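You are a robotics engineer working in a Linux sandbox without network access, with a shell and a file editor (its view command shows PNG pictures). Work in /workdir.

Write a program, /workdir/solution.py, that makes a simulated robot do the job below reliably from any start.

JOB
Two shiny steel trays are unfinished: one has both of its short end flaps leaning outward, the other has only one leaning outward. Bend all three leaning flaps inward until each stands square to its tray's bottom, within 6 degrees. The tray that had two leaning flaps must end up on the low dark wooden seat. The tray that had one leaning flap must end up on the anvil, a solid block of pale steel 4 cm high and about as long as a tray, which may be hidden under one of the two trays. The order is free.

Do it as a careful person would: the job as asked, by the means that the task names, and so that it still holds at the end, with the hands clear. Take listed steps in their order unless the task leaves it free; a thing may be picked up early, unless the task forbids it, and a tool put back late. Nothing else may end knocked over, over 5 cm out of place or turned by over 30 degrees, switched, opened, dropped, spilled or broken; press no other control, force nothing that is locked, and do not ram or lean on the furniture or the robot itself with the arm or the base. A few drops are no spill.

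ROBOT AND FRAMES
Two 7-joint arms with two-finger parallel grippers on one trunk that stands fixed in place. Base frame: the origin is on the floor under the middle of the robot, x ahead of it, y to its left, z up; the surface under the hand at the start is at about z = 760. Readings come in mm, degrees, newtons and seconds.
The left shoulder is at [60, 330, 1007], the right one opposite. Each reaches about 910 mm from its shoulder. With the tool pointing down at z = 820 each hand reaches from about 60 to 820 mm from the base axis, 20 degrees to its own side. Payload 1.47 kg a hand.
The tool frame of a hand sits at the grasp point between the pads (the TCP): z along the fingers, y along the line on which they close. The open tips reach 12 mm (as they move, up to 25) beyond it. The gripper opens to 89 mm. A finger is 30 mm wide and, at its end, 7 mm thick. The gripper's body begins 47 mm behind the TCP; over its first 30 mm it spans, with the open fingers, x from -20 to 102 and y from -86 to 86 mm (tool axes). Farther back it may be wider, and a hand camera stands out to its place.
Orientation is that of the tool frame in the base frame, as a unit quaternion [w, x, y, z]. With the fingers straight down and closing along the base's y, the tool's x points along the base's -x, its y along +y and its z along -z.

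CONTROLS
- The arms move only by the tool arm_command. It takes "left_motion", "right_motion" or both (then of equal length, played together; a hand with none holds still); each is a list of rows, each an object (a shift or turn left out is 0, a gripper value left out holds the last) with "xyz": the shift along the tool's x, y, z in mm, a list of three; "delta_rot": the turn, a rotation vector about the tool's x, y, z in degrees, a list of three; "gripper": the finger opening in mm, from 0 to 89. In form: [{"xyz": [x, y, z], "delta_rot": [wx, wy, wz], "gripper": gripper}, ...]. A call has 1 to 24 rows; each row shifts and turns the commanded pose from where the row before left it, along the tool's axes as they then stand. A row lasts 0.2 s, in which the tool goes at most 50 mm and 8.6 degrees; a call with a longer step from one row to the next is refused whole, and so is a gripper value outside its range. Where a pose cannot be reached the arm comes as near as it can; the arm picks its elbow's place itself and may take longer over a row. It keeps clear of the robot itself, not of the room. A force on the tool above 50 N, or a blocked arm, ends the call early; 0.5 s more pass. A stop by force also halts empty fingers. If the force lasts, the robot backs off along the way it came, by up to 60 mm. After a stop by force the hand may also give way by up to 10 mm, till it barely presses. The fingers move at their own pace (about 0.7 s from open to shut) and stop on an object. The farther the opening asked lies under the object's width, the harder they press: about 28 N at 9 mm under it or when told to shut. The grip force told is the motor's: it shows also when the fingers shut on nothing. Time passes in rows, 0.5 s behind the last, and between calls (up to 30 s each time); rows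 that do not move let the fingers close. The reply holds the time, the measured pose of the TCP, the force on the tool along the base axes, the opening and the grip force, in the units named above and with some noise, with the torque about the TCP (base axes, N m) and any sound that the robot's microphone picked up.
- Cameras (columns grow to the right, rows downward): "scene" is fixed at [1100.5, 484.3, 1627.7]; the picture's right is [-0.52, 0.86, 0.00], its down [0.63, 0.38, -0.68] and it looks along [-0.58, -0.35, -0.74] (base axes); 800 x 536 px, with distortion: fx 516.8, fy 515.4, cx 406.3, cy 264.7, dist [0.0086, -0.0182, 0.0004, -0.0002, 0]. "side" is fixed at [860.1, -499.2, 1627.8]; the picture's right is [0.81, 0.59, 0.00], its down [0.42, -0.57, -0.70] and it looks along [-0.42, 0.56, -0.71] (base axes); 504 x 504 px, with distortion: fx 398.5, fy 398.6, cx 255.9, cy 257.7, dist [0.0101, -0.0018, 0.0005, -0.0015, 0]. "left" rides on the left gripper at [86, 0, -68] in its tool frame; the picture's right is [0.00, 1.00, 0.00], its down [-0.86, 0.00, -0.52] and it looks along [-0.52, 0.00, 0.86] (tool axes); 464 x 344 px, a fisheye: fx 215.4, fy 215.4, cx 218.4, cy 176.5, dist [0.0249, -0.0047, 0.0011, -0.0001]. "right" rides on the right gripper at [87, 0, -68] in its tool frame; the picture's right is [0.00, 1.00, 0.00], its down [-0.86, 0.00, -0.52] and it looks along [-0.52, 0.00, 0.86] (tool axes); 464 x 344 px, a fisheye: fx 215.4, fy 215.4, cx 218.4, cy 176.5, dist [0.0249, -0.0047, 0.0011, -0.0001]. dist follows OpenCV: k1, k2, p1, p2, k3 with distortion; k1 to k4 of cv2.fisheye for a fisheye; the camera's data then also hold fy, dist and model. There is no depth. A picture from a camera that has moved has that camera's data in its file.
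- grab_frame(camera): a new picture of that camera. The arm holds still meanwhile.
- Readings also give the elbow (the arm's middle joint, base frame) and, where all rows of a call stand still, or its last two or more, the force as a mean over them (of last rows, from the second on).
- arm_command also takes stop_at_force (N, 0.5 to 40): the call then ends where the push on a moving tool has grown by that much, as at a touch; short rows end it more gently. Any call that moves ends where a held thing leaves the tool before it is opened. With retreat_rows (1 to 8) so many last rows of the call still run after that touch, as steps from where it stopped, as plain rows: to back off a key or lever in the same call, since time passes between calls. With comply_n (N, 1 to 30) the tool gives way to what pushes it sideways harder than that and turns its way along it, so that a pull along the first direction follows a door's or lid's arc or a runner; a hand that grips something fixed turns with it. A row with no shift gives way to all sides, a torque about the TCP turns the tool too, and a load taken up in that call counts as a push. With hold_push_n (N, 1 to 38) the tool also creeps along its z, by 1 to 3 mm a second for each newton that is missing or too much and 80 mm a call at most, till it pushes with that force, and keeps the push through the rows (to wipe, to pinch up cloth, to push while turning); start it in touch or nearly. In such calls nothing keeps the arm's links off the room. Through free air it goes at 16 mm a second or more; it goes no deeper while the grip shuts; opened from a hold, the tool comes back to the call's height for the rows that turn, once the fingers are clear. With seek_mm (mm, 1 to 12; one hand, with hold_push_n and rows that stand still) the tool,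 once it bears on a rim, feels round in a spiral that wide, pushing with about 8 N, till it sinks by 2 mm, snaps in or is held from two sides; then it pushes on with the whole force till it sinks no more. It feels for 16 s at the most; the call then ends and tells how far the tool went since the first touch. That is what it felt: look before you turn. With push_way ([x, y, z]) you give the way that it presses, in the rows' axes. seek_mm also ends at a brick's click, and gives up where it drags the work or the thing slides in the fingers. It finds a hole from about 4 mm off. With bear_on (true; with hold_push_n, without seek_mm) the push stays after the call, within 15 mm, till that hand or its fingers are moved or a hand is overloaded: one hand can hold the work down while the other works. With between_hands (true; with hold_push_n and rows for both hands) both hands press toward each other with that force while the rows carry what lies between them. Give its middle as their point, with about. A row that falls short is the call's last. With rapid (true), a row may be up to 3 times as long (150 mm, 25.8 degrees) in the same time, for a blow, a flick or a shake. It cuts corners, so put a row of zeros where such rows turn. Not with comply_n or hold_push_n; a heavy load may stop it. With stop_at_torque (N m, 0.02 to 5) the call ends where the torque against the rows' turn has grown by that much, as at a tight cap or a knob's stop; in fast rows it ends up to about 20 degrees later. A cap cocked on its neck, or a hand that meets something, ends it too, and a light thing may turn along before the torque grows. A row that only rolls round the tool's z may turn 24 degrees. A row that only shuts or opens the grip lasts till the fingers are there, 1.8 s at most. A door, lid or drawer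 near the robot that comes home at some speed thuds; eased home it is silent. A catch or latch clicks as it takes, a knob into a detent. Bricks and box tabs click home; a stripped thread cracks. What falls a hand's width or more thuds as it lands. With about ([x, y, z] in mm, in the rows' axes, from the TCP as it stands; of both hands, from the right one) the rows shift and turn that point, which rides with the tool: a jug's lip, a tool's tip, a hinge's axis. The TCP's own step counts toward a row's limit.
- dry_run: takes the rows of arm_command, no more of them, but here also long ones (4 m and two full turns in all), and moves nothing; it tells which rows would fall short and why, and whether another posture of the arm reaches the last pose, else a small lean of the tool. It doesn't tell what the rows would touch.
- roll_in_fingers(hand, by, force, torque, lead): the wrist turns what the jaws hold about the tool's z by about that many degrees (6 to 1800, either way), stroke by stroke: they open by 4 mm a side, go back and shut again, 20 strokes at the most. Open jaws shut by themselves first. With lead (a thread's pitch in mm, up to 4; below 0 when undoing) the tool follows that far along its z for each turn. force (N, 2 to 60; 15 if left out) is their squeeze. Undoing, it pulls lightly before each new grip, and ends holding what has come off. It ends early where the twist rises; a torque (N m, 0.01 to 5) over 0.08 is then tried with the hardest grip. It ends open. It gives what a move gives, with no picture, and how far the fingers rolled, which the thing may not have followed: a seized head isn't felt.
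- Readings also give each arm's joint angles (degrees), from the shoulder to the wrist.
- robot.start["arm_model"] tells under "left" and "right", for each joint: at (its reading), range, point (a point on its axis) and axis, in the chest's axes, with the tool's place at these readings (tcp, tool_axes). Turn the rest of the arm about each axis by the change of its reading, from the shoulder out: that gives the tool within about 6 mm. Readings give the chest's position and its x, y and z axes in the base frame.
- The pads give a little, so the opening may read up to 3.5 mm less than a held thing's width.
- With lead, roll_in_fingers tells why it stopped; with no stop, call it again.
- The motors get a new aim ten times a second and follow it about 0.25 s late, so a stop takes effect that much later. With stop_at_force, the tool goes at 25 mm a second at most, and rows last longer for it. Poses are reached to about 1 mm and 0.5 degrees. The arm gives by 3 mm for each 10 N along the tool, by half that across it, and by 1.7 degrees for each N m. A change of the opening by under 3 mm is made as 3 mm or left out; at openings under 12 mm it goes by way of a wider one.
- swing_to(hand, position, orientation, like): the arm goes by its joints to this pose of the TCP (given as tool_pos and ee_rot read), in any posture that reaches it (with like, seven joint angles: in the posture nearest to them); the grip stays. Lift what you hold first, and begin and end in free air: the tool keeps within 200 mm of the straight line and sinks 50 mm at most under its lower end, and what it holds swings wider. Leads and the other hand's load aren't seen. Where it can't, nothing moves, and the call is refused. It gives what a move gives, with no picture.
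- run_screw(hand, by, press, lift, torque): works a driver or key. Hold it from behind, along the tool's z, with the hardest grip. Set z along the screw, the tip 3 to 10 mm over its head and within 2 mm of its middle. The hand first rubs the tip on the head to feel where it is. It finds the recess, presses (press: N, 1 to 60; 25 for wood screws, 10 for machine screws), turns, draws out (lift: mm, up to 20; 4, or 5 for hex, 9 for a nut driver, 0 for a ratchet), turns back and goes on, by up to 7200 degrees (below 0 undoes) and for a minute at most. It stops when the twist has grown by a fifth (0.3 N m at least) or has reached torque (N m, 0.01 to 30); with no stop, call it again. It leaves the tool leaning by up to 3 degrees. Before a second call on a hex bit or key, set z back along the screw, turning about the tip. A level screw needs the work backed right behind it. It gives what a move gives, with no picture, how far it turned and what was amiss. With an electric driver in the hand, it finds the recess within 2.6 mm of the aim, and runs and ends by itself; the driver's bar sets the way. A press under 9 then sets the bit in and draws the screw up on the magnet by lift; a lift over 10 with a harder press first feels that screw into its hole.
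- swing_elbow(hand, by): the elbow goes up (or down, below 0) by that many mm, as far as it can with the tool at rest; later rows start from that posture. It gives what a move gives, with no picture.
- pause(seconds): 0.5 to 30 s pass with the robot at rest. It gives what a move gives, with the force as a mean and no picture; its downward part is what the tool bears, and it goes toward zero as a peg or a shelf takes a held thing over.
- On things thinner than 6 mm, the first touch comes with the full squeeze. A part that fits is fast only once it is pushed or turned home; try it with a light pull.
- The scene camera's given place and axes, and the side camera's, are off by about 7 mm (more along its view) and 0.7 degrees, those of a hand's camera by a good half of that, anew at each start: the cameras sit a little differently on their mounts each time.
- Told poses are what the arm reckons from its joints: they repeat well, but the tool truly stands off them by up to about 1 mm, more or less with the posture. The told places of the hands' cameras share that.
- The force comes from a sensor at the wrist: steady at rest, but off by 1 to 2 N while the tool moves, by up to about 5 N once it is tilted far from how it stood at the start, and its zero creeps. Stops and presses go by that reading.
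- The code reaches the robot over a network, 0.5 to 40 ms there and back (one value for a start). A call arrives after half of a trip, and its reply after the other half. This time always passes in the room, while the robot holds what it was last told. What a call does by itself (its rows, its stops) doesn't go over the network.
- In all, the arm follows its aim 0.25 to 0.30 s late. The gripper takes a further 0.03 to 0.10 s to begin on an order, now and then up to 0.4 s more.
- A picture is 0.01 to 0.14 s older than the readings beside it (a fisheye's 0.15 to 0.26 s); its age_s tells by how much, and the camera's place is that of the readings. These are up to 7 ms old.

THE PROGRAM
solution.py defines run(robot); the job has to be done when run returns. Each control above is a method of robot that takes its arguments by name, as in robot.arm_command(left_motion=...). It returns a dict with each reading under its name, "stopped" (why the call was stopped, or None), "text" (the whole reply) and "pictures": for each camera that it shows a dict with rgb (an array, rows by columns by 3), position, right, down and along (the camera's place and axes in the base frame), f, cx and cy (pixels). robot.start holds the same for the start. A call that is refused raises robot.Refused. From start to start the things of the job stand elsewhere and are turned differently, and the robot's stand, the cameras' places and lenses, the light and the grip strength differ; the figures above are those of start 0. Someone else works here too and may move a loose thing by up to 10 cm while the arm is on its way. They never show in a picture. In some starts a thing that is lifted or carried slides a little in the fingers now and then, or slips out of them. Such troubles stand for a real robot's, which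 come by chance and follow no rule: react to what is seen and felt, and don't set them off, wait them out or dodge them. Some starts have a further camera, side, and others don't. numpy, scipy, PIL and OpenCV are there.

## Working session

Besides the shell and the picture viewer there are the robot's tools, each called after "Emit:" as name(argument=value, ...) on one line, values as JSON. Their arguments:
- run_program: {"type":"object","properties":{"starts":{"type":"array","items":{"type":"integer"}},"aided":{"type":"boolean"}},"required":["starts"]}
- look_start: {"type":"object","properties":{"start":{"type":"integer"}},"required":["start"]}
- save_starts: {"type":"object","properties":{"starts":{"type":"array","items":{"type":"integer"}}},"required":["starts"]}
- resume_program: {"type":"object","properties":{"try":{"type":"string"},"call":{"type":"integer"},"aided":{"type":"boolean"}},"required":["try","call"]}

Start 0 reads:
time_s: 0.0
left_tool_pos: [330.4, 209.7, 1135.3]
left_ee_rot: [0.0, 0.0, 1.0, 0.0]
left_force: [0.0, 0.0, 0.0]
left_torque: [0.0, 0.0, 0.0]
left_gripper_width: 88.8
left_finger_force: 0.0
left_joint angles: [63.3, -38.2, -24.2, 118.6, -14.7, 96.8, -138.0]
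left_elbow: [15.1, 467.9, 1267.0]
right_tool_pos: [440.0, -142.8, 1036.9]
right_ee_rot: [-0.001, 0.0, 1.0, -0.001]
right_force: [0.0, 0.0, 0.0]
right_torque: [0.0, 0.0, 0.0]
right_gripper_width: 88.8
right_finger_force: 0.0
right_joint angles: [84.3, -18.1, -50.8, 116.4, -14.4, 75.8, -141.5]
right_elbow: [93.9, -393.0, 1296.1]
chest position: [-0.2, -0.0, 1007.0]
chest axes: [[1.0, -0.0002, 0.0], [0.0002, 1.0, 0.0], [0.0, 0.0, 1.0]]
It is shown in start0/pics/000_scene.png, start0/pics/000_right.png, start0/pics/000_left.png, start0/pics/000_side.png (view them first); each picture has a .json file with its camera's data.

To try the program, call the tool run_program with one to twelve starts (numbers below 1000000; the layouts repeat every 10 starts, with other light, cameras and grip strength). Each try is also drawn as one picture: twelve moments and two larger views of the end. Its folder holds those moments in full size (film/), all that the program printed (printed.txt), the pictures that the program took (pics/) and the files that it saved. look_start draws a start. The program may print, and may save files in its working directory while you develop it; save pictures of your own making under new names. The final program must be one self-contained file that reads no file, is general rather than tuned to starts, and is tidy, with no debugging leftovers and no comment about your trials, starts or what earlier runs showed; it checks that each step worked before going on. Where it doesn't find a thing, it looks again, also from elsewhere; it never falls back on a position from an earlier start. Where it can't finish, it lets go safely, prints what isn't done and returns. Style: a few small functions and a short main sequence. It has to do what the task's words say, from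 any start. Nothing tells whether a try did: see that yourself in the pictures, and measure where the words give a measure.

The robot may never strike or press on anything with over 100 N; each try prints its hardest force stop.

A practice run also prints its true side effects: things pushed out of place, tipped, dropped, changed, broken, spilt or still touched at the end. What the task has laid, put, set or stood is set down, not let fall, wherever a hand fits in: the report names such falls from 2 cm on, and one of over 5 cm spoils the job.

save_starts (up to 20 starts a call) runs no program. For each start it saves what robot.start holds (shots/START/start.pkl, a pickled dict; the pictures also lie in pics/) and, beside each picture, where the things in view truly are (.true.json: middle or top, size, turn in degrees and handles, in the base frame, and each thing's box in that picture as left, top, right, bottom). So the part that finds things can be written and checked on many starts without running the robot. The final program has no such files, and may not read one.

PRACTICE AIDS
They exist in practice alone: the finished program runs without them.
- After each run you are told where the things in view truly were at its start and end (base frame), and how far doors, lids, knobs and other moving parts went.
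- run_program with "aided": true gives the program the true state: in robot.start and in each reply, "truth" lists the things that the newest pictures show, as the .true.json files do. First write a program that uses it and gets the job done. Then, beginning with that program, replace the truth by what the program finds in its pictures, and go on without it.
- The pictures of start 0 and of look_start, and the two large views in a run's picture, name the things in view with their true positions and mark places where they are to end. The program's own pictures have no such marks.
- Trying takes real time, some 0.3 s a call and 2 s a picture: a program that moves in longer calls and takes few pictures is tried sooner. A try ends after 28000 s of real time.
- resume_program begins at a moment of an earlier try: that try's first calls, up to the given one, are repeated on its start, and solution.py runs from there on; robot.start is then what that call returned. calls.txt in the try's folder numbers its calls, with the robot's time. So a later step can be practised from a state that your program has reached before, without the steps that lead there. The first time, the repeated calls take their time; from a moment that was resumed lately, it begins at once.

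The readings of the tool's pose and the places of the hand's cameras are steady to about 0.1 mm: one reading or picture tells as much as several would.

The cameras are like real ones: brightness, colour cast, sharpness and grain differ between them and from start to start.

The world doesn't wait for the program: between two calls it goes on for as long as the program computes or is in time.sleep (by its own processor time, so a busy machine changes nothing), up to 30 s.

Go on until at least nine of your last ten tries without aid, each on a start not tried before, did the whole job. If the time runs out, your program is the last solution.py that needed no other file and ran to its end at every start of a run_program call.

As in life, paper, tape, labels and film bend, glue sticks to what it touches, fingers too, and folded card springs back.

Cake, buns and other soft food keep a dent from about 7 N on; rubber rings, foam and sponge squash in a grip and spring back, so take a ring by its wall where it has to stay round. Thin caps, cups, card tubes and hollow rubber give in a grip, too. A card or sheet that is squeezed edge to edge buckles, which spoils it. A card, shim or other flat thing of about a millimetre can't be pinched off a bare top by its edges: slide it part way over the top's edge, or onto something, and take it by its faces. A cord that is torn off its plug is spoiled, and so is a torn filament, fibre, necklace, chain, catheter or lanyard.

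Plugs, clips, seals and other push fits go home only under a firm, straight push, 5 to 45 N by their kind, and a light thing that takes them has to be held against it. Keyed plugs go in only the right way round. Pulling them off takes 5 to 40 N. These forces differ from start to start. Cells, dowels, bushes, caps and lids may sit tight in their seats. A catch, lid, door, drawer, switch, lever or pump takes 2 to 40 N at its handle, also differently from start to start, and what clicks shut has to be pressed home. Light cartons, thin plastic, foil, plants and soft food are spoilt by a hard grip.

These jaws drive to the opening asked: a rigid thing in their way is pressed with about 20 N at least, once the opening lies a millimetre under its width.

```bash
cd /workdir; ls -laR . | head -50; cat start0/pics/*.json
```

```text
.:
total 16
drwxr-xr-x  4 agent agent 4096 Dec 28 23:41 .
drwxr-xr-x 22 root  root  4096 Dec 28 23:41 ..
drwxr-xr-x  2 agent agent 4096 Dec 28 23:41 pics
drwxr-xr-x  3 agent agent 4096 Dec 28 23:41 start0

./pics:
total 8
drwxr-xr-x 2 agent agent 4096 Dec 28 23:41 .
drwxr-xr-x 4 agent agent 4096 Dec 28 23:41 ..

./start0:
total 12
drwxr-xr-x 3 agent agent 4096 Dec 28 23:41 .
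drwxr-xr-x 4 agent agent 4096 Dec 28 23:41 ..
drwxr-xr-x 2 agent agent 4096 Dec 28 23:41 pics

./start0/pics:
total 1500
drwxr-xr-x 2 agent agent   4096 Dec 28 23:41 .
drwxr-xr-x 3 agent agent   4096 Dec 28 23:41 ..
-rw-r--r-- 1 agent agent    271 Jan  1  1970 000_left.json
-rw-r--r-- 1 agent agent 235216 Jan  1  1970 000_left.png
-rw-r--r-- 1 agent agent    272 Jan  1  1970 000_right.json
-rw-r--r-- 1 agent agent 243101 Jan  1  1970 000_right.png
-rw-r--r-- 1 agent agent    275 Jan  1  1970 000_scene.json
-rw-r--r-- 1 agent agent 596760 Jan  1  1970 000_scene.png
-rw-r--r-- 1 agent agent    274 Jan  1  1970 000_side.json
-rw-r--r-- 1 agent agent 426101 Jan  1  1970 000_side.png
{"position": [244.5, 209.7, 1203.5], "right": [0.0015, 1.0, -0.0014], "down": [0.8554, -0.0006, 0.5181], "along": [0.5181, -0.002, -0.8554], "f": 215.4, "cx": 218.4, "cy": 176.5, "fy": 215.4, "dist": [0.0249, -0.0047, 0.0011, -0.0001], "model": "fisheye", "age_s": 0.199}{"position": [354.2, -141.7, 1104.9], "right": [0.0004, 1.0, -0.0019], "down": [0.8559, 0.0007, 0.5173], "along": [0.5173, -0.0018, -0.8559], "f": 215.4, "cx": 218.4, "cy": 176.5, "fy": 215.4, "dist": [0.0249, -0.0047, 0.0011, -0.0001], "model": "fisheye", "age_s": 0.204}{"position": [1100.5, 484.3, 1627.7], "right": [-0.5153, 0.857, 0.0], "down": [0.6317, 0.3798, -0.6758], "along": [-0.5791, -0.3482, -0.7371], "f": 516.8, "cx": 406.3, "cy": 264.7, "fy": 515.4, "dist": [0.0086, -0.0182, 0.0004, -0.0002, 0], "model": "radial", "age_s": 0.112}{"position": [860.1, -499.2, 1627.8], "right": [0.8054, 0.5927, 0.0], "down": [0.423, -0.5749, -0.7004], "along": [-0.4151, 0.5641, -0.7138], "f": 398.5, "cx": 255.9, "cy": 257.7, "fy": 398.6, "dist": [0.0101, -0.0018, 0.0005, -0.0015, 0], "model": "radial", "age_s": 0.066}
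```

View /workdir/start0/pics/000_scene.png

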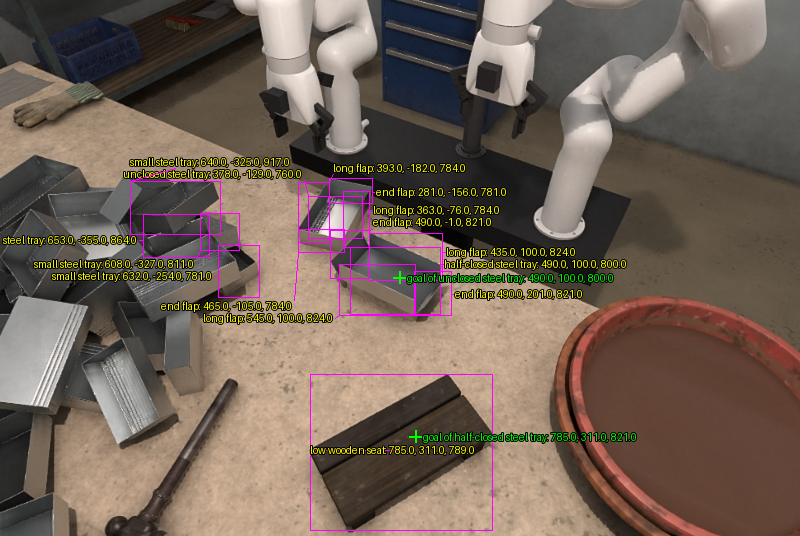

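View /workdir/start0/pics/000_right.png

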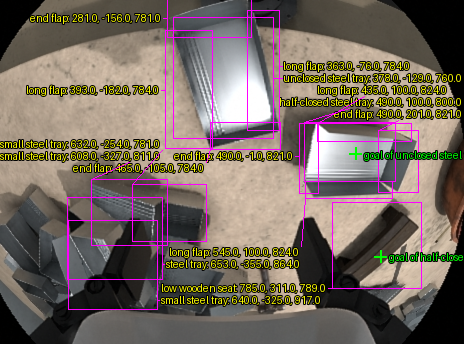

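View /workdir/start0/pics/000_left.png

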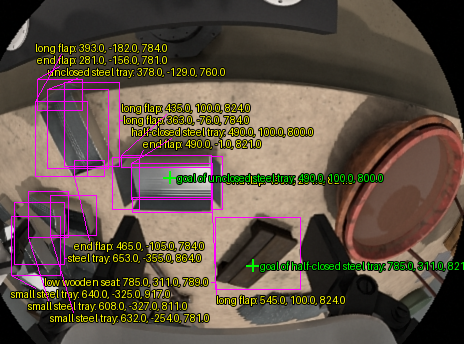

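View /workdir/start0/pics/000_side.png

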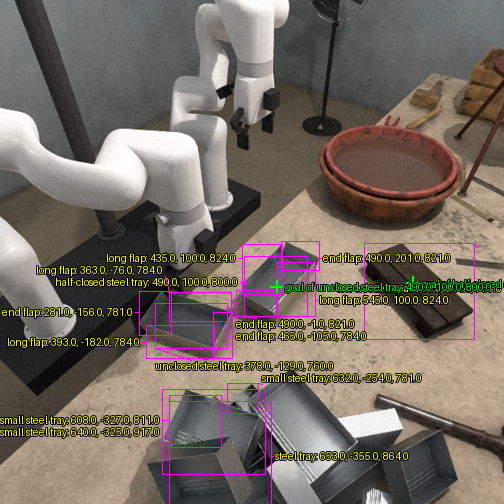

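Emit:
save_starts(starts=[0,1,2,3,4,5,6,7,8,9,10,11,12,13,14,15,16,17,18,19])

```text
shots/0: start.pkl, pics/000_scene.true.json, pics/000_right.true.json, pics/000_left.true.json, pics/000_side.true.json
shots/1: start.pkl, pics/000_scene.true.json, pics/000_right.true.json, pics/000_left.true.json, pics/000_side.true.json
shots/2: start.pkl, pics/000_scene.true.json, pics/000_right.true.json, pics/000_left.true.json, pics/000_side.true.json
shots/3: start.pkl, pics/000_scene.true.json, pics/000_right.true.json, pics/000_left.true.json, pics/000_side.true.json
shots/4: start.pkl, pics/000_scene.true.json, pics/000_right.true.json, pics/000_left.true.json, pics/000_side.true.json
shots/5: start.pkl, pics/000_scene.true.json, pics/000_right.true.json, pics/000_left.true.json, pics/000_side.true.json
shots/6: start.pkl, pics/000_scene.true.json, pics/000_right.true.json, pics/000_left.true.json, pics/000_side.true.json
shots/7: start.pkl, pics/000_scene.true.json, pics/000_right.true.json, pics/000_left.true.json, pics/000_side.true.json
shots/8: start.pkl, pics/000_scene.true.json, pics/000_right.true.json, pics/000_left.true.json, pics/000_side.true.json
shots/9: start.pkl, pics/000_scene.true.json, pics/000_right.true.json, pics/000_left.true.json, pics/000_side.true.json
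shots/10: start.pkl, pics/000_scene.true.json, pics/000_right.true.json, pics/000_left.true.json, pics/000_side.true.json
shots/11: start.pkl, pics/000_scene.true.json, pics/000_right.true.json, pics/000_left.true.json, pics/000_side.true.json
shots/12: start.pkl, pics/000_scene.true.json, pics/000_right.true.json, pics/000_left.true.json, pics/000_side.true.json
shots/13: start.pkl, pics/000_scene.true.json, pics/000_right.true.json, pics/000_left.true.json, pics/000_side.true.json
shots/14: start.pkl, pics/000_scene.true.json, pics/000_right.true.json, pics/000_left.true.json, pics/000_side.true.json
shots/15: start.pkl, pics/000_scene.true.json, pics/000_right.true.json, pics/000_left.true.json, pics/000_side.true.json
shots/16: start.pkl, pics/000_scene.true.json, pics/000_right.true.json, pics/000_left.true.json, pics/000_side.true.json
shots/17: start.pkl, pics/000_scene.true.json, pics/000_right.true.json, pics/000_left.true.json, pics/000_side.true.json
shots/18: start.pkl, pics/000_scene.true.json, pics/000_right.true.json, pics/000_left.true.json, pics/000_side.true.json
shots/19: start.pkl, pics/000_scene.true.json, pics/000_right.true.json, pics/000_left.true.json, pics/000_side.true.json
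```

```bash
cd /workdir; ls -R shots | head -40; nproc; free -g; python -V; pip list 2>/dev/null
```

```text
shots:
0
1
10
11
12
13
14
15
16
17
18
19
2
3
4
5
6
7
8
9

shots/0:
pics
start.pkl

shots/0/pics:
000_left.json
000_left.png
000_left.true.json
000_right.json
000_right.png
000_right.true.json
000_scene.json
000_scene.png
000_scene.true.json
000_side.json
000_side.png
000_side.true.json

2
               total        used        free      shared  buff/cache   available
Mem:               3           0           3           0           0           3
Swap:              0           0           0
Python 3.13.15
```

```bash
cd /workdir; cat shots/0/pics/000_scene.true.json; python -c "
import pickle
d=pickle.load(open('shots/0/start.pkl','rb'))
for k,v in d.items():
    if k=='pictures':
        for c,p in v.items(): print(c,{a:(b if a!='rgb' else b.shape) for a,b in p.items()})
    else: print(k,v)
import cv2,scipy,numpy; print(cv2.__version__,scipy.__version__,numpy.__version__)
"; python -c "import matplotlib" ; python -c "import torch"; python -c "import sklearn"; which gcc g++
```

```text
{"time_s": 0.0, "things": [{"name": "end flap", "centre": [490.0, -1.0, 821.0], "handles": [[490.0, -8.0, 835.0]], "moves": "turns", "axis": [-1.0, 0.0, 0.0], "pivot": [490.0, 10.0, 800.0], "now": 62.0, "shut_open": [0.0, 90.0], "box": [330, 230, 369, 278]}, {"name": "end flap", "centre": [490.0, 201.0, 821.0], "handles": [[490.0, 208.0, 835.0]], "moves": "turns", "axis": [1.0, 0.0, 0.0], "pivot": [490.0, 190.0, 800.0], "now": 62.0, "shut_open": [0.0, 90.0], "box": [414, 271, 451, 315]}, {"name": "half-closed steel tray", "centre": [490.0, 100.0, 800.0], "size": [180.0, 110.0, 1.0], "yaw": -90.0, "tilt": 0, "foot_top_z": [800.0, 801.0], "box": [350, 247, 440, 314]}, {"name": "low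 wooden seat", "centre": [785.0, 311.0, 789.0], "size": [270.0, 132.0, 58.0], "yaw": 153.0, "tilt": 0, "foot_top_z": [760.0, 818.0], "box": [310, 374, 492, 530]}, {"name": "unclosed steel tray", "centre": [378.0, -129.0, 760.0], "size": [180.0, 110.0, 1.0], "yaw": -165.0, "tilt": 0, "foot_top_z": [760.0, 761.0], "box": [308, 196, 362, 238]}, {"name": "anvil block", "top": [490.0, 100.0, 800.0], "size": [166.0, 90.0], "yaw": -90.0}, {"name": "end flap", "centre": [281.0, -156.0, 781.0], "handles": [[274.0, -158.0, 795.0]], "moves": "turns", "axis": [-0.27, 0.96, 0.0], "pivot": [291.0, -153.0, 760.0], "now": 62.0, "shut_open": [0.0, 90.0], "box": [329, 178, 372, 203]}, {"name": "end flap", "centre": [465.0, -105.0, 784.0], "handles": [[465.0, -105.0, 799.0]], "moves": "turns", "axis": [0.27, -0.96, 0.0], "pivot": [465.0, -105.0, 760.0], "now": 90.0, "shut_open": [0.0, 90.0], "box": [298, 229, 344, 252]}, {"name": "long flap", "centre": [393.0, -182.0, 784.0], "handles": [[393.0, -182.0, 799.0]], "moves": "turns", "axis": [-0.96, -0.27, 0.0], "pivot": [393.0, -182.0, 760.0], "now": 90.0, "shut_open": [0.0, 90.0], "box": [298, 182, 329, 242]}, {"name": "long flap", "centre": [363.0, -76.0, 784.0], "handles": [[363.0, -76.0, 799.0]], "moves": "turns", "axis": [0.96, 0.27, 0.0], "pivot": [363.0, -76.0, 760.0], "now": 90.0, "shut_open": [0.0, 90.0], "box": [343, 191, 369, 247]}, {"name": "small steel tray", "centre": [640.0, -325.0, 917.0], "size": [150.0, 90.0, 42.0], "yaw": -168.0, "tilt": 16, "foot_top_z": [873.0, 961.0], "box": [130, 181, 220, 234]}, {"name": "long flap", "centre": [435.0, 100.0, 824.0], "handles": [[435.0, 100.0, 839.0]], "moves": "turns", "axis": [0.0, 1.0, 0.0], "pivot": [435.0, 100.0, 800.0], "now": 90.0, "shut_open": [0.0, 90.0], "box": [369, 233, 442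, 280]}, {"name": "small steel tray", "centre": [608.0, -327.0, 811.0], "size": [150.0, 90.0, 42.0], "yaw": -97.0, "tilt": 158, "foot_top_z": [760.0, 863.0], "box": [200, 213, 239, 250]}, {"name": "long flap", "centre": [545.0, 100.0, 824.0], "handles": [[545.0, 100.0, 839.0]], "moves": "turns", "axis": [0.0, -1.0, 0.0], "pivot": [545.0, 100.0, 800.0], "now": 90.0, "shut_open": [0.0, 90.0], "box": [339, 264, 415, 315]}, {"name": "small steel tray", "centre": [632.0, -254.0, 781.0], "size": [150.0, 90.0, 42.0], "yaw": -101.0, "tilt": 0, "foot_top_z": [760.0, 802.0], "box": [218, 245, 259, 297]}, {"name": "steel tray", "centre": [653.0, -355.0, 864.0], "size": [180.0, 110.0, 47.0], "yaw": -113.0, "tilt": 16, "foot_top_z": [815.0, 913.0], "box": [143, 214, 209, 257]}]}stopped None
text time_s: 0.0
left_tool_pos: [330.4, 209.7, 1135.3]
left_ee_rot: [0.0, 0.0, 1.0, 0.0]
left_force: [0.0, 0.0, 0.0]
left_torque: [0.0, 0.0, 0.0]
left_gripper_width: 88.8
left_finger_force: 0.0
left_joint angles: [63.3, -38.2, -24.2, 118.6, -14.7, 96.8, -138.0]
left_elbow: [15.1, 467.9, 1267.0]
right_tool_pos: [440.0, -142.8, 1036.9]
right_ee_rot: [-0.001, 0.0, 1.0, -0.001]
right_force: [0.0, 0.0, 0.0]
right_torque: [0.0, 0.0, 0.0]
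right_gripper_width: 88.8
right_finger_force: 0.0
right_joint angles: [84.3, -18.1, -50.8, 116.4, -14.4, 75.8, -141.5]
right_elbow: [93.9, -393.0, 1296.1]
chest position: [-0.2, -0.0, 1007.0]
chest axes: [[1.0, -0.0002, 0.0], [0.0002, 1.0, 0.0], [0.0, 0.0, 1.0]]
time_s 0.0
left_tool_pos [330.4, 209.7, 1135.3]
left_ee_rot [0.0, 0.0, 1.0, 0.0]
left_force [0.0, 0.0, 0.0]
left_torque [0.0, 0.0, 0.0]
left_gripper_width 88.8
left_finger_force 0.0
left_joint angles [63.3, -38.2, -24.2, 118.6, -14.7, 96.8, -138.0]
left_elbow [15.1, 467.9, 1267.0]
right_tool_pos [440.0, -142.8, 1036.9]
right_ee_rot [-0.001, 0.0, 1.0, -0.001]
right_force [0.0, 0.0, 0.0]
right_torque [0.0, 0.0, 0.0]
right_gripper_width 88.8
right_finger_force 0.0
right_joint angles [84.3, -18.1, -50.8, 116.4, -14.4, 75.8, -141.5]
right_elbow [93.9, -393.0, 1296.1]
chest position [-0.2, -0.0, 1007.0]
chest axes [[1.0, -0.0002, 0.0], [0.0002, 1.0, 0.0], [0.0, 0.0, 1.0]]
scene {'position': array([1100.5,  484.3, 1627.7]), 'right': array([-0.5153,  0.857 ,  0.    ]), 'down': array([ 0.6317,  0.3798, -0.6758]), 'along': array([-0.5791, -0.3482, -0.7371]), 'f': 516.8, 'cx': 406.3, 'cy': 264.7, 'fy': 515.4, 'dist': array([ 0.0086, -0.0182,  0.0004, -0.0002,  0.    ]), 'model': 'radial', 'age_s': 0.112, 'rgb': (536, 800, 3)}
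right {'position': array([ 354.2, -141.7, 1104.9]), 'right': array([ 4.0e-04,  1.0e+00, -1.9e-03]), 'down': array([8.559e-01, 7.000e-04, 5.173e-01]), 'along': array([ 0.5173, -0.0018, -0.8559]), 'f': 215.4, 'cx': 218.4, 'cy': 176.5, 'fy': 215.4, 'dist': array([ 0.0249, -0.0047,  0.0011, -0.0001]), 'model': 'fisheye', 'age_s': 0.204, 'rgb': (344, 464, 3)}
left {'position': array([ 244.5,  209.7, 1203.5]), 'right': array([ 0.0015,  1.    , -0.0014]), 'down': array([ 8.554e-01, -6.000e-04,  5.181e-01]), 'along': array([ 0.5181, -0.002 , -0.8554]), 'f': 215.4, 'cx': 218.4, 'cy': 176.5, 'fy': 215.4, 'dist': array([ 0.0249, -0.0047,  0.0011, -0.0001]), 'model': 'fisheye', 'age_s': 0.199, 'rgb': (344, 464, 3)}
side {'position': array([ 860.1, -499.2, 1627.8]), 'right': array([0.8054, 0.5927, 0.    ]), 'down': array([ 0.423 , -0.5749, -0.7004]), 'along': array([-0.4151,  0.5641, -0.7138]), 'f': 398.5, 'cx': 255.9, 'cy': 257.7, 'fy': 398.6, 'dist': array([ 0.0101, -0.0018,  0.0005, -0.0015,  0.    ]), 'model': 'radial', 'age_s': 0.066, 'rgb': (504, 504, 3)}
arm_model {'left': {'at': [63.26, -38.19, -24.2, 118.57, -14.75, 96.83, -138.02], 'range': [[-175.0, 175.0], [-116.0, 118.0], [-175.0, 175.0], [-3.0, 181.0], [-175.0, 175.0], [-95.0, 178.0], [-175.0, 175.0]], 'point': [[60.0, 330.0, 0.0], [60.0, 330.0, 0.0], [-21.5, 491.8, 230.3], [14.7, 467.8, 259.9], [273.9, 260.9, 375.2], [273.9, 260.9, 375.2], [330.4, 210.0, 278.2]], 'axis': [[0.0, 0.0, -1.0], [0.8931, 0.4499, 0.0], [0.2782, -0.5521, -0.786], [0.6697, 0.6981, -0.2534], [-0.7378, 0.6644, -0.1193], [0.6693, 0.743, -0.0006], [0.0001, 0.0007, 1.0]], 'slides': [False, False, False, False, False, False, False], 'tcp': [330.4, 209.9, 128.4], 'tool_axes': [[-1.0, 0.0005, 0.0001], [0.0005, 1.0, -0.0007], [-0.0001, -0.0007, -1.0]]},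 'right': {'at': [84.27, -18.07, -50.79, 116.44, -14.37, 75.75, -141.49], 'range': [[-175.0, 175.0], [-116.0, 118.0], [-175.0, 175.0], [-3.0, 181.0], [-175.0, 175.0], [-95.0, 178.0], [-175.0, 175.0]], 'point': [[60.0, -330.0, 0.0], [60.0, -330.0, 0.0], [50.9, -420.4, 278.6], [94.6, -393.1, 288.8], [380.7, -189.8, 276.7], [380.7, -189.8, 276.7], [440.0, -142.6, 179.6]], 'axis': [[0.0, 0.0, 1.0], [-0.995, 0.0998, 0.0], [-0.031, -0.3086, 0.9507], [-0.5554, 0.7961, 0.2403], [0.7579, 0.6035, -0.2477], [-0.623, 0.7822, -0.0001], [-0.0012, -0.0011, -1.0]], 'slides': [False, False, False, False, False, False, False], 'tcp': [439.8, -142.8, 29.8], 'tool_axes': [[-1.0, -0.0004, 0.0012], [-0.0004, 1.0, -0.0011], [-0.0012, -0.0011, -1.0]]}}
4.12.0 1.16.1 2.3.5Traceback (most recent call last):
  File "<string>", line 1, in <module>
    import matplotlib
ModuleNotFoundError: No module named 'matplotlib'
Traceback (most recent call last):
  File "<string>", line 1, in <module>
    import torch
ModuleNotFoundError: No module named 'torch'
Traceback (most recent call last):
  File "<string>", line 1, in <module>
    import sklearn
ModuleNotFoundError: No module named 'sklearn'
which: no gcc in (/usr/local/sbin:/usr/local/bin:/usr/sbin:/usr/bin:/sbin:/bin)
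which: no g++ in (/usr/local/sbin:/usr/local/bin:/usr/sbin:/usr/bin:/sbin:/bin)
```

View /workdir/shots/0/pics/000_scene.png

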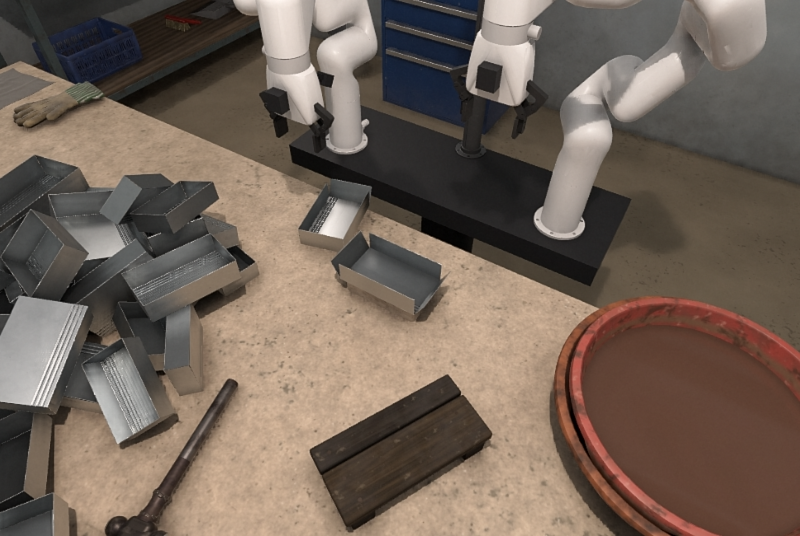

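```bash
cd /workdir; cat > summ.py <<'E'
import json,glob,pickle,sys
for s in range(20):
    th={}
    d=pickle.load(open(f'shots/{s}/start.pkl','rb'))
    print('== start',s, list(d['pictures'].keys()), 'L',d['left_tool_pos'],'R',d['right_tool_pos'],'chest',d['chest position'], d['pictures']['scene']['position'],d['pictures']['scene']['rgb'].shape)
    for f in sorted(glob.glob(f'shots/{s}/pics/*.true.json')):
        for t in json.load(open(f))['things']:
            k=(t['name'],tuple(t.get('centre',t.get('top'))))
            th[k]=t
    for k,t in sorted(th.items()):
        if t['name'] in('long flap',):continue
        if t['name']=='end flap': print('   ',t['name'],t['pivot'],t['now'],t['centre'])
        elif 'small' in t['name'] or t['name']=='steel tray': continue
        else: print('   ',t['name'],k[1],t['size'],t['yaw'],t.get('tilt'))
E
python summ.py
python - <<'E'
import cv2,numpy as np
for g in range(2):
  ims=[cv2.resize(cv2.imread(f'/workdir/shots/{s}/pics/000_scene.png'),(640,429),interpolation=cv2.INTER_AREA) for s in range(g*10,g*10+10)]
  ims+= [ims[0]*0]*2
  cv2.imwrite(f'/tmp/m{g}.png',np.vstack([np.hstack(ims[i*3:i*3+3]) for i in range(4)]))
E
```

```text
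== start 0 ['scene', 'right', 'left', 'side'] L [330.4, 209.7, 1135.3] R [440.0, -142.8, 1036.9] chest [-0.2, -0.0, 1007.0] [1100.5  484.3 1627.7] (536, 800, 3)
    anvil block (490.0, 100.0, 800.0) [166.0, 90.0] -90.0 None
    end flap [291.0, -153.0, 760.0] 62.0 [281.0, -156.0, 781.0]
    end flap [465.0, -105.0, 760.0] 90.0 [465.0, -105.0, 784.0]
    end flap [490.0, 10.0, 800.0] 62.0 [490.0, -1.0, 821.0]
    end flap [490.0, 190.0, 800.0] 62.0 [490.0, 201.0, 821.0]
    half-closed steel tray (490.0, 100.0, 800.0) [180.0, 110.0, 1.0] -90.0 0
    low wooden seat (785.0, 311.0, 789.0) [270.0, 132.0, 58.0] 153.0 0
    unclosed steel tray (378.0, -129.0, 760.0) [180.0, 110.0, 1.0] -165.0 0
== start 1 ['scene', 'right', 'left', 'side'] L [371.5, 276.6, 1096.5] R [370.4, -127.5, 1074.2] chest [-0.2, -0.1, 1007.0] [1141.5 -301.7 1526.2] (536, 800, 3)
    anvil block (490.0, 150.0, 800.0) [166.0, 90.0] -90.0 None
    end flap [424.0, -167.0, 760.0] 62.0 [421.0, -177.0, 781.0]
    end flap [484.0, 3.0, 760.0] 90.0 [484.0, 3.0, 784.0]
    end flap [490.0, 60.0, 800.0] 62.0 [490.0, 49.0, 821.0]
    end flap [490.0, 240.0, 800.0] 62.0 [490.0, 251.0, 821.0]
    half-closed steel tray (490.0, 150.0, 800.0) [180.0, 110.0, 1.0] -90.0 0
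    low wooden seat (766.0, 329.0, 789.0) [270.0, 132.0, 58.0] -117.0 0
    steel anvil block (490.0, 150.0, 780.0) [172.0, 96.0, 40.0] -90.0 0
    unclosed steel tray (454.0, -82.0, 760.0) [180.0, 110.0, 1.0] -109.0 0
== start 2 ['scene', 'right', 'left', 'side'] L [406.3, 221.6, 1052.3] R [384.7, -76.3, 1122.4] chest [-0.0, -0.1, 1007.1] [1219.3  122.6 1571. ] (536, 800, 3)
    anvil block (540.0, 150.0, 800.0) [166.0, 90.0] -90.0 None
    end flap [429.0, -94.0, 760.0] 62.0 [418.0, -94.0, 781.0]
    end flap [540.0, 60.0, 800.0] 62.0 [540.0, 49.0, 821.0]
    end flap [540.0, 240.0, 800.0] 62.0 [540.0, 251.0, 821.0]
    end flap [609.0, -96.0, 760.0] 90.0 [609.0, -96.0, 784.0]
    half-closed steel tray (540.0, 150.0, 800.0) [180.0, 110.0, 1.0] -90.0 0
    low wooden seat (775.0, 303.0, 789.0) [270.0, 132.0, 58.0] -20.0 0
    steel anvil block (540.0, 150.0, 780.0) [172.0, 96.0, 40.0] -90.0 0
    unclosed steel tray (519.0, -95.0, 760.0) [180.0, 110.0, 1.0] 179.0 0
== start 3 ['scene', 'right', 'left', 'side'] L [406.4, 222.7, 1077.5] R [476.8, -129.3, 1055.0] chest [-0.0, -0.1, 1007.1] [1005.4  111.1 1600.2] (536, 800, 3)
    anvil block (440.0, 100.0, 800.0) [166.0, 90.0] -90.0 None
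    end flap [440.0, 191.0, 800.0] 62.0 [440.0, 202.0, 821.0]
    end flap [443.0, 11.0, 800.0] 62.0 [443.0, 0.0, 821.0]
    end flap [444.0, -48.0, 760.0] 62.0 [453.0, -41.0, 781.0]
    half-closed steel tray (441.0, 101.0, 800.0) [180.0, 110.0, 1.0] -89.0 0
    low wooden seat (663.0, 273.0, 789.0) [270.0, 132.0, 58.0] -118.0 0
    steel anvil block (440.0, 100.0, 780.0) [172.0, 96.0, 40.0] -90.0 0
    unclosed steel tray (372.0, -102.0, 760.0) [180.0, 110.0, 1.0] 37.0 0
== start 4 ['scene', 'right', 'left', 'side'] L [382.5, 88.1, 1119.4] R [414.0, -206.6, 1060.0] chest [0.1, -0.1, 1007.0] [ 996.6  480.9 1549.8] (536, 800, 3)
    anvil block (540.0, 50.0, 800.0) [166.0, 90.0] -90.0 None
    end flap [497.0, -117.0, 760.0] 90.0 [497.0, -117.0, 784.0]
    end flap [513.0, -297.0, 760.0] 62.0 [514.0, -308.0, 781.0]
    end flap [540.0, -40.0, 800.0] 62.0 [540.0, -51.0, 821.0]
    end flap [540.0, 140.0, 800.0] 62.0 [540.0, 151.0, 821.0]
    half-closed steel tray (540.0, 50.0, 800.0) [180.0, 110.0, 1.0] -90.0 0
    low wooden seat (782.0, 169.0, 789.0) [270.0, 132.0, 58.0] 162.0 0
    steel anvil block (540.0, 50.0, 780.0) [172.0, 96.0, 40.0] -90.0 0
    unclosed steel tray (505.0, -207.0, 760.0) [180.0, 110.0, 1.0] -85.0 0
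== start 5 ['scene', 'right', 'left', 'side'] L [412.2, 210.6, 1083.6] R [457.8, -70.3, 1131.8] chest [-0.0, -0.1, 1007.1] [ 777.3 -870.5 1490.7] (536, 800, 3)
    anvil block (440.0, 100.0, 800.0) [166.0, 90.0] -90.0 None
    end flap [385.0, -197.0, 760.0] 90.0 [385.0, -197.0, 784.0]
    end flap [385.0, -17.0, 760.0] 62.0 [385.0, -6.0, 781.0]
    end flap [440.0, 10.0, 800.0] 62.0 [440.0, -1.0, 821.0]
    end flap [440.0, 190.0, 800.0] 62.0 [440.0, 201.0, 821.0]
    half-closed steel tray (440.0, 100.0, 800.0) [180.0, 110.0, 1.0] -90.0 0
    low wooden seat (670.0, 200.0, 789.0) [270.0, 132.0, 58.0] -90.0 0
    steel anvil block (440.0, 100.0, 780.0) [172.0, 96.0, 40.0] -90.0 0
    unclosed steel tray (385.0, -107.0, 760.0) [180.0, 110.0, 1.0] 90.0 0
== start 6 ['scene', 'right', 'left', 'side'] L [455.5, 327.8, 1058.2] R [450.5, -105.5, 1044.8] chest [0.1, -0.2, 1006.9] [1229.1  206.2 1508.3] (536, 800, 3)
    anvil block (490.0, 150.0, 800.0) [166.0, 90.0] -90.0 None
    end flap [439.0, -47.0, 760.0] 90.0 [439.0, -47.0, 784.0]
    end flap [490.0, 60.0, 800.0] 62.0 [490.0, 49.0, 821.0]
    end flap [490.0, 240.0, 800.0] 62.0 [490.0, 251.0, 821.0]
    end flap [619.0, -29.0, 760.0] 62.0 [630.0, -28.0, 781.0]
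    half-closed steel tray (490.0, 150.0, 800.0) [180.0, 110.0, 1.0] -90.0 0
    low wooden seat (793.0, 310.0, 789.0) [270.0, 132.0, 58.0] -10.0 0
    steel anvil block (490.0, 150.0, 780.0) [172.0, 96.0, 40.0] -90.0 0
    unclosed steel tray (529.0, -38.0, 760.0) [180.0, 110.0, 1.0] 5.0 0
== start 7 ['scene', 'right', 'left', 'side'] L [410.7, 213.6, 1086.7] R [418.2, -199.0, 1088.7] chest [-0.1, -0.0, 1007.1] [1276.7 -286.6 1442.4] (536, 800, 3)
    anvil block (540.0, 100.0, 800.0) [166.0, 90.0] -90.0 None
    end flap [484.0, -12.0, 760.0] 90.0 [484.0, -12.0, 784.0]
    end flap [502.0, -191.0, 760.0] 62.0 [504.0, -202.0, 781.0]
    end flap [540.0, 10.0, 800.0] 62.0 [540.0, -1.0, 821.0]
    end flap [540.0, 190.0, 800.0] 62.0 [540.0, 201.0, 821.0]
    half-closed steel tray (540.0, 100.0, 800.0) [180.0, 110.0, 1.0] -90.0 0
    low wooden seat (808.0, 293.0, 789.0) [270.0, 132.0, 58.0] -133.0 0
    steel anvil block (540.0, 100.0, 780.0) [172.0, 96.0, 40.0] -90.0 0
    unclosed steel tray (493.0, -101.0, 760.0) [180.0, 110.0, 1.0] -84.0 0
== start 8 ['scene', 'right', 'left', 'side'] L [415.3, 204.9, 1085.6] R [381.3, -85.5, 1141.9] chest [-0.1, 0.1, 1006.9] [1183.2  -18.7 1508.9] (536, 800, 3)
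    anvil block (490.0, 100.0, 800.0) [166.0, 90.0] -90.0 None
    end flap [490.0, 10.0, 800.0] 62.0 [490.0, -1.0, 821.0]
    end flap [490.0, 190.0, 800.0] 62.0 [490.0, 201.0, 821.0]
    end flap [497.0, -214.0, 760.0] 90.0 [497.0, -214.0, 784.0]
    end flap [507.0, -34.0, 760.0] 62.0 [507.0, -23.0, 781.0]
    half-closed steel tray (490.0, 100.0, 800.0) [180.0, 110.0, 1.0] -90.0 0
    low wooden seat (819.0, 301.0, 789.0) [270.0, 132.0, 58.0] -94.0 0
    steel anvil block (490.0, 100.0, 780.0) [172.0, 96.0, 40.0] -90.0 0
    unclosed steel tray (502.0, -124.0, 760.0) [180.0, 110.0, 1.0] 87.0 0
== start 9 ['scene', 'right', 'left', 'side'] L [342.7, 189.5, 1115.8] R [415.5, -203.4, 1059.0] chest [0.0, 0.1, 1006.9] [ 867.4  379.2 1620.4] (536, 800, 3)
    anvil block (490.0, 50.0, 800.0) [166.0, 90.0] -90.0 None
    end flap [326.0, -218.0, 760.0] 90.0 [326.0, -218.0, 784.0]
    end flap [469.0, -108.0, 760.0] 62.0 [478.0, -102.0, 781.0]
    end flap [490.0, -40.0, 800.0] 62.0 [490.0, -51.0, 821.0]
    end flap [490.0, 140.0, 800.0] 62.0 [490.0, 151.0, 821.0]
    half-closed steel tray (490.0, 50.0, 800.0) [180.0, 110.0, 1.0] -90.0 0
    low wooden seat (715.0, 224.0, 789.0) [270.0, 132.0, 58.0] 72.0 0
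    unclosed steel tray (398.0, -163.0, 760.0) [180.0, 110.0, 1.0] 37.0 0
== start 10 ['scene', 'right', 'left', 'side'] L [392.8, 245.0, 1070.4] R [440.2, -142.6, 1047.4] chest [-0.0, -0.1, 1007.1] [1319.1  -83.6 1442.4] (536, 800, 3)
    anvil block (490.0, 100.0, 800.0) [166.0, 90.0] -90.0 None
    end flap [291.0, -153.0, 760.0] 62.0 [281.0, -156.0, 781.0]
    end flap [465.0, -105.0, 760.0] 90.0 [465.0, -105.0, 784.0]
    end flap [490.0, 10.0, 800.0] 62.0 [490.0, -1.0, 821.0]
    end flap [490.0, 190.0, 800.0] 62.0 [490.0, 201.0, 821.0]
    half-closed steel tray (490.0, 100.0, 800.0) [180.0, 110.0, 1.0] -90.0 0
    low wooden seat (785.0, 311.0, 789.0) [270.0, 132.0, 58.0] 153.0 0
    steel anvil block (490.0, 100.0, 780.0) [172.0, 96.0, 40.0] -90.0 0
    unclosed steel tray (378.0, -129.0, 760.0) [180.0, 110.0, 1.0] -165.0 0
== start 11 ['scene', 'right', 'left', 'side'] L [337.9, 197.8, 1141.1] R [379.6, -98.5, 1063.9] chest [-0.3, -0.2, 1007.1] [ 949.6  752.  1535. ] (536, 800, 3)
    anvil block (490.0, 150.0, 800.0) [166.0, 90.0] -90.0 None
    end flap [424.0, -167.0, 760.0] 62.0 [421.0, -177.0, 781.0]
    end flap [484.0, 3.0, 760.0] 90.0 [484.0, 3.0, 784.0]
    end flap [490.0, 60.0, 800.0] 62.0 [490.0, 49.0, 821.0]
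    end flap [490.0, 240.0, 800.0] 62.0 [490.0, 251.0, 821.0]
    half-closed steel tray (490.0, 150.0, 800.0) [180.0, 110.0, 1.0] -90.0 0
    low wooden seat (766.0, 329.0, 789.0) [270.0, 132.0, 58.0] -117.0 0
    steel anvil block (490.0, 150.0, 780.0) [172.0, 96.0, 40.0] -90.0 0
    unclosed steel tray (454.0, -82.0, 760.0) [180.0, 110.0, 1.0] -109.0 0
== start 12 ['scene', 'right', 'left', 'side'] L [405.4, 223.5, 1098.7] R [546.6, -80.8, 1046.2] chest [0.0, -0.1, 1007.0] [1167.3  -20.5 1605.7] (536, 800, 3)
    anvil block (540.0, 150.0, 800.0) [166.0, 90.0] -90.0 None
    end flap [429.0, -94.0, 760.0] 62.0 [418.0, -94.0, 781.0]
    end flap [540.0, 60.0, 800.0] 62.0 [540.0, 49.0, 821.0]
    end flap [540.0, 240.0, 800.0] 62.0 [540.0, 251.0, 821.0]
    end flap [609.0, -96.0, 760.0] 90.0 [609.0, -96.0, 784.0]
    half-closed steel tray (540.0, 150.0, 800.0) [180.0, 110.0, 1.0] -90.0 0
    low wooden seat (775.0, 303.0, 789.0) [270.0, 132.0, 58.0] -20.0 0
    unclosed steel tray (519.0, -95.0, 760.0) [180.0, 110.0, 1.0] 179.0 0
== start 13 ['scene', 'right', 'left', 'side'] L [417.0, 200.5, 1092.0] R [385.0, -72.5, 1062.0] chest [-0.0, 0.0, 1007.1] [1212.6  266.5 1869.6] (536, 800, 3)
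    anvil block (440.0, 100.0, 800.0) [166.0, 90.0] -90.0 None
    end flap [300.0, -157.0, 760.0] 90.0 [300.0, -157.0, 784.0]
    end flap [440.0, 191.0, 800.0] 62.0 [440.0, 202.0, 821.0]
    end flap [443.0, 11.0, 800.0] 62.0 [443.0, 0.0, 821.0]
    end flap [444.0, -48.0, 760.0] 62.0 [453.0, -41.0, 781.0]
    half-closed steel tray (441.0, 101.0, 800.0) [180.0, 110.0, 1.0] -89.0 0
    low wooden seat (663.0, 273.0, 789.0) [270.0, 132.0, 58.0] -118.0 0
    steel anvil block (440.0, 100.0, 780.0) [172.0, 96.0, 40.0] -90.0 0
    unclosed steel tray (372.0, -102.0, 760.0) [180.0, 110.0, 1.0] 37.0 0
== start 14 ['scene', 'right', 'left', 'side'] L [381.6, 87.6, 1093.6] R [356.8, -162.1, 1127.2] chest [0.2, 0.1, 1007.2] [ 340.2  686.9 1400.9] (536, 800, 3)
    anvil block (540.0, 50.0, 800.0) [166.0, 90.0] -90.0 None
    end flap [497.0, -117.0, 760.0] 90.0 [497.0, -117.0, 784.0]
    end flap [513.0, -297.0, 760.0] 62.0 [514.0, -308.0, 781.0]
    end flap [540.0, -40.0, 800.0] 62.0 [540.0, -51.0, 821.0]
    end flap [540.0, 140.0, 800.0] 62.0 [540.0, 151.0, 821.0]
    half-closed steel tray (540.0, 50.0, 800.0) [180.0, 110.0, 1.0] -90.0 0
    low wooden seat (782.0, 169.0, 789.0) [270.0, 132.0, 58.0] 162.0 0
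    steel anvil block (540.0, 50.0, 780.0) [172.0, 96.0, 40.0] -90.0 0
    unclosed steel tray (505.0, -207.0, 760.0) [180.0, 110.0, 1.0] -85.0 0
== start 15 ['scene', 'right', 'left', 'side'] L [398.9, 235.1, 1091.7] R [387.2, -57.1, 1056.9] chest [-0.1, -0.1, 1007.0] [ 994.4 -246.6 1406.9] (536, 800, 3)
    anvil block (440.0, 100.0, 800.0) [166.0, 90.0] -90.0 None
    end flap [385.0, -197.0, 760.0] 90.0 [385.0, -197.0, 784.0]
    end flap [385.0, -17.0, 760.0] 62.0 [385.0, -6.0, 781.0]
    end flap [440.0, 10.0, 800.0] 62.0 [440.0, -1.0, 821.0]
    end flap [440.0, 190.0, 800.0] 62.0 [440.0, 201.0, 821.0]
    half-closed steel tray (440.0, 100.0, 800.0) [180.0, 110.0, 1.0] -90.0 0
    low wooden seat (670.0, 200.0, 789.0) [270.0, 132.0, 58.0] -90.0 0
    steel anvil block (440.0, 100.0, 780.0) [172.0, 96.0, 40.0] -90.0 0
    unclosed steel tray (385.0, -107.0, 760.0) [180.0, 110.0, 1.0] 90.0 0
== start 16 ['scene', 'right', 'left', 'side'] L [396.4, 238.0, 1089.7] R [385.3, -70.3, 1112.9] chest [-0.0, -0.1, 1007.0] [ 336.   707.5 1538.3] (536, 800, 3)
    anvil block (490.0, 150.0, 800.0) [166.0, 90.0] -90.0 None
    end flap [439.0, -47.0, 760.0] 90.0 [439.0, -47.0, 784.0]
    end flap [490.0, 60.0, 800.0] 62.0 [490.0, 49.0, 821.0]
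    end flap [490.0, 240.0, 800.0] 62.0 [490.0, 251.0, 821.0]
    end flap [619.0, -29.0, 760.0] 62.0 [630.0, -28.0, 781.0]
    half-closed steel tray (490.0, 150.0, 800.0) [180.0, 110.0, 1.0] -90.0 0
    low wooden seat (793.0, 310.0, 789.0) [270.0, 132.0, 58.0] -10.0 0
    steel anvil block (490.0, 150.0, 780.0) [172.0, 96.0, 40.0] -90.0 0
    unclosed steel tray (529.0, -38.0, 760.0) [180.0, 110.0, 1.0] 5.0 0
== start 17 ['scene', 'right', 'left', 'side'] L [362.6, 148.2, 1113.3] R [370.9, -126.8, 1096.8] chest [0.0, -0.1, 1007.0] [1241.5 -301.1 1476.4] (536, 800, 3)
    anvil block (540.0, 100.0, 800.0) [166.0, 90.0] -90.0 None
    end flap [484.0, -12.0, 760.0] 90.0 [484.0, -12.0, 784.0]
    end flap [502.0, -191.0, 760.0] 62.0 [504.0, -202.0, 781.0]
    end flap [540.0, 10.0, 800.0] 62.0 [540.0, -1.0, 821.0]
    end flap [540.0, 190.0, 800.0] 62.0 [540.0, 201.0, 821.0]
    half-closed steel tray (540.0, 100.0, 800.0) [180.0, 110.0, 1.0] -90.0 0
    low wooden seat (808.0, 293.0, 789.0) [270.0, 132.0, 58.0] -133.0 0
    steel anvil block (540.0, 100.0, 780.0) [172.0, 96.0, 40.0] -90.0 0
    unclosed steel tray (493.0, -101.0, 760.0) [180.0, 110.0, 1.0] -84.0 0
== start 18 ['scene', 'right', 'left', 'side'] L [403.6, 227.2, 1046.4] R [371.7, -120.6, 1115.9] chest [0.1, -0.0, 1006.9] [ 861.6 -298.  1624.1] (536, 800, 3)
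    anvil block (490.0, 100.0, 800.0) [166.0, 90.0] -90.0 None
    end flap [490.0, 10.0, 800.0] 62.0 [490.0, -1.0, 821.0]
    end flap [490.0, 190.0, 800.0] 62.0 [490.0, 201.0, 821.0]
    end flap [497.0, -214.0, 760.0] 90.0 [497.0, -214.0, 784.0]
    end flap [507.0, -34.0, 760.0] 62.0 [507.0, -23.0, 781.0]
    half-closed steel tray (490.0, 100.0, 800.0) [180.0, 110.0, 1.0] -90.0 0
    low wooden seat (819.0, 301.0, 789.0) [270.0, 132.0, 58.0] -94.0 0
    steel anvil block (490.0, 100.0, 780.0) [172.0, 96.0, 40.0] -90.0 0
    unclosed steel tray (502.0, -124.0, 760.0) [180.0, 110.0, 1.0] 87.0 0
== start 19 ['scene', 'right', 'left', 'side'] L [422.7, 187.9, 1070.2] R [366.4, -138.1, 1121.0] chest [0.1, -0.0, 1007.2] [ 698.  -479.9 1546.7] (536, 800, 3)
    anvil block (490.0, 50.0, 800.0) [166.0, 90.0] -90.0 None
    end flap [327.0, -218.0, 760.0] 90.0 [327.0, -218.0, 784.0]
    end flap [469.0, -108.0, 760.0] 62.0 [478.0, -102.0, 781.0]
    end flap [490.0, -40.0, 800.0] 62.0 [490.0, -51.0, 821.0]
    end flap [490.0, 140.0, 800.0] 62.0 [490.0, 151.0, 821.0]
    half-closed steel tray (490.0, 50.0, 800.0) [180.0, 110.0, 1.0] -90.0 0
    low wooden seat (715.0, 224.0, 789.0) [270.0, 132.0, 58.0] 72.0 0
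    steel anvil block (490.0, 50.0, 780.0) [172.0, 96.0, 40.0] -90.0 0
    unclosed steel tray (398.0, -163.0, 760.0) [180.0, 110.0, 1.0] 37.0 0
```

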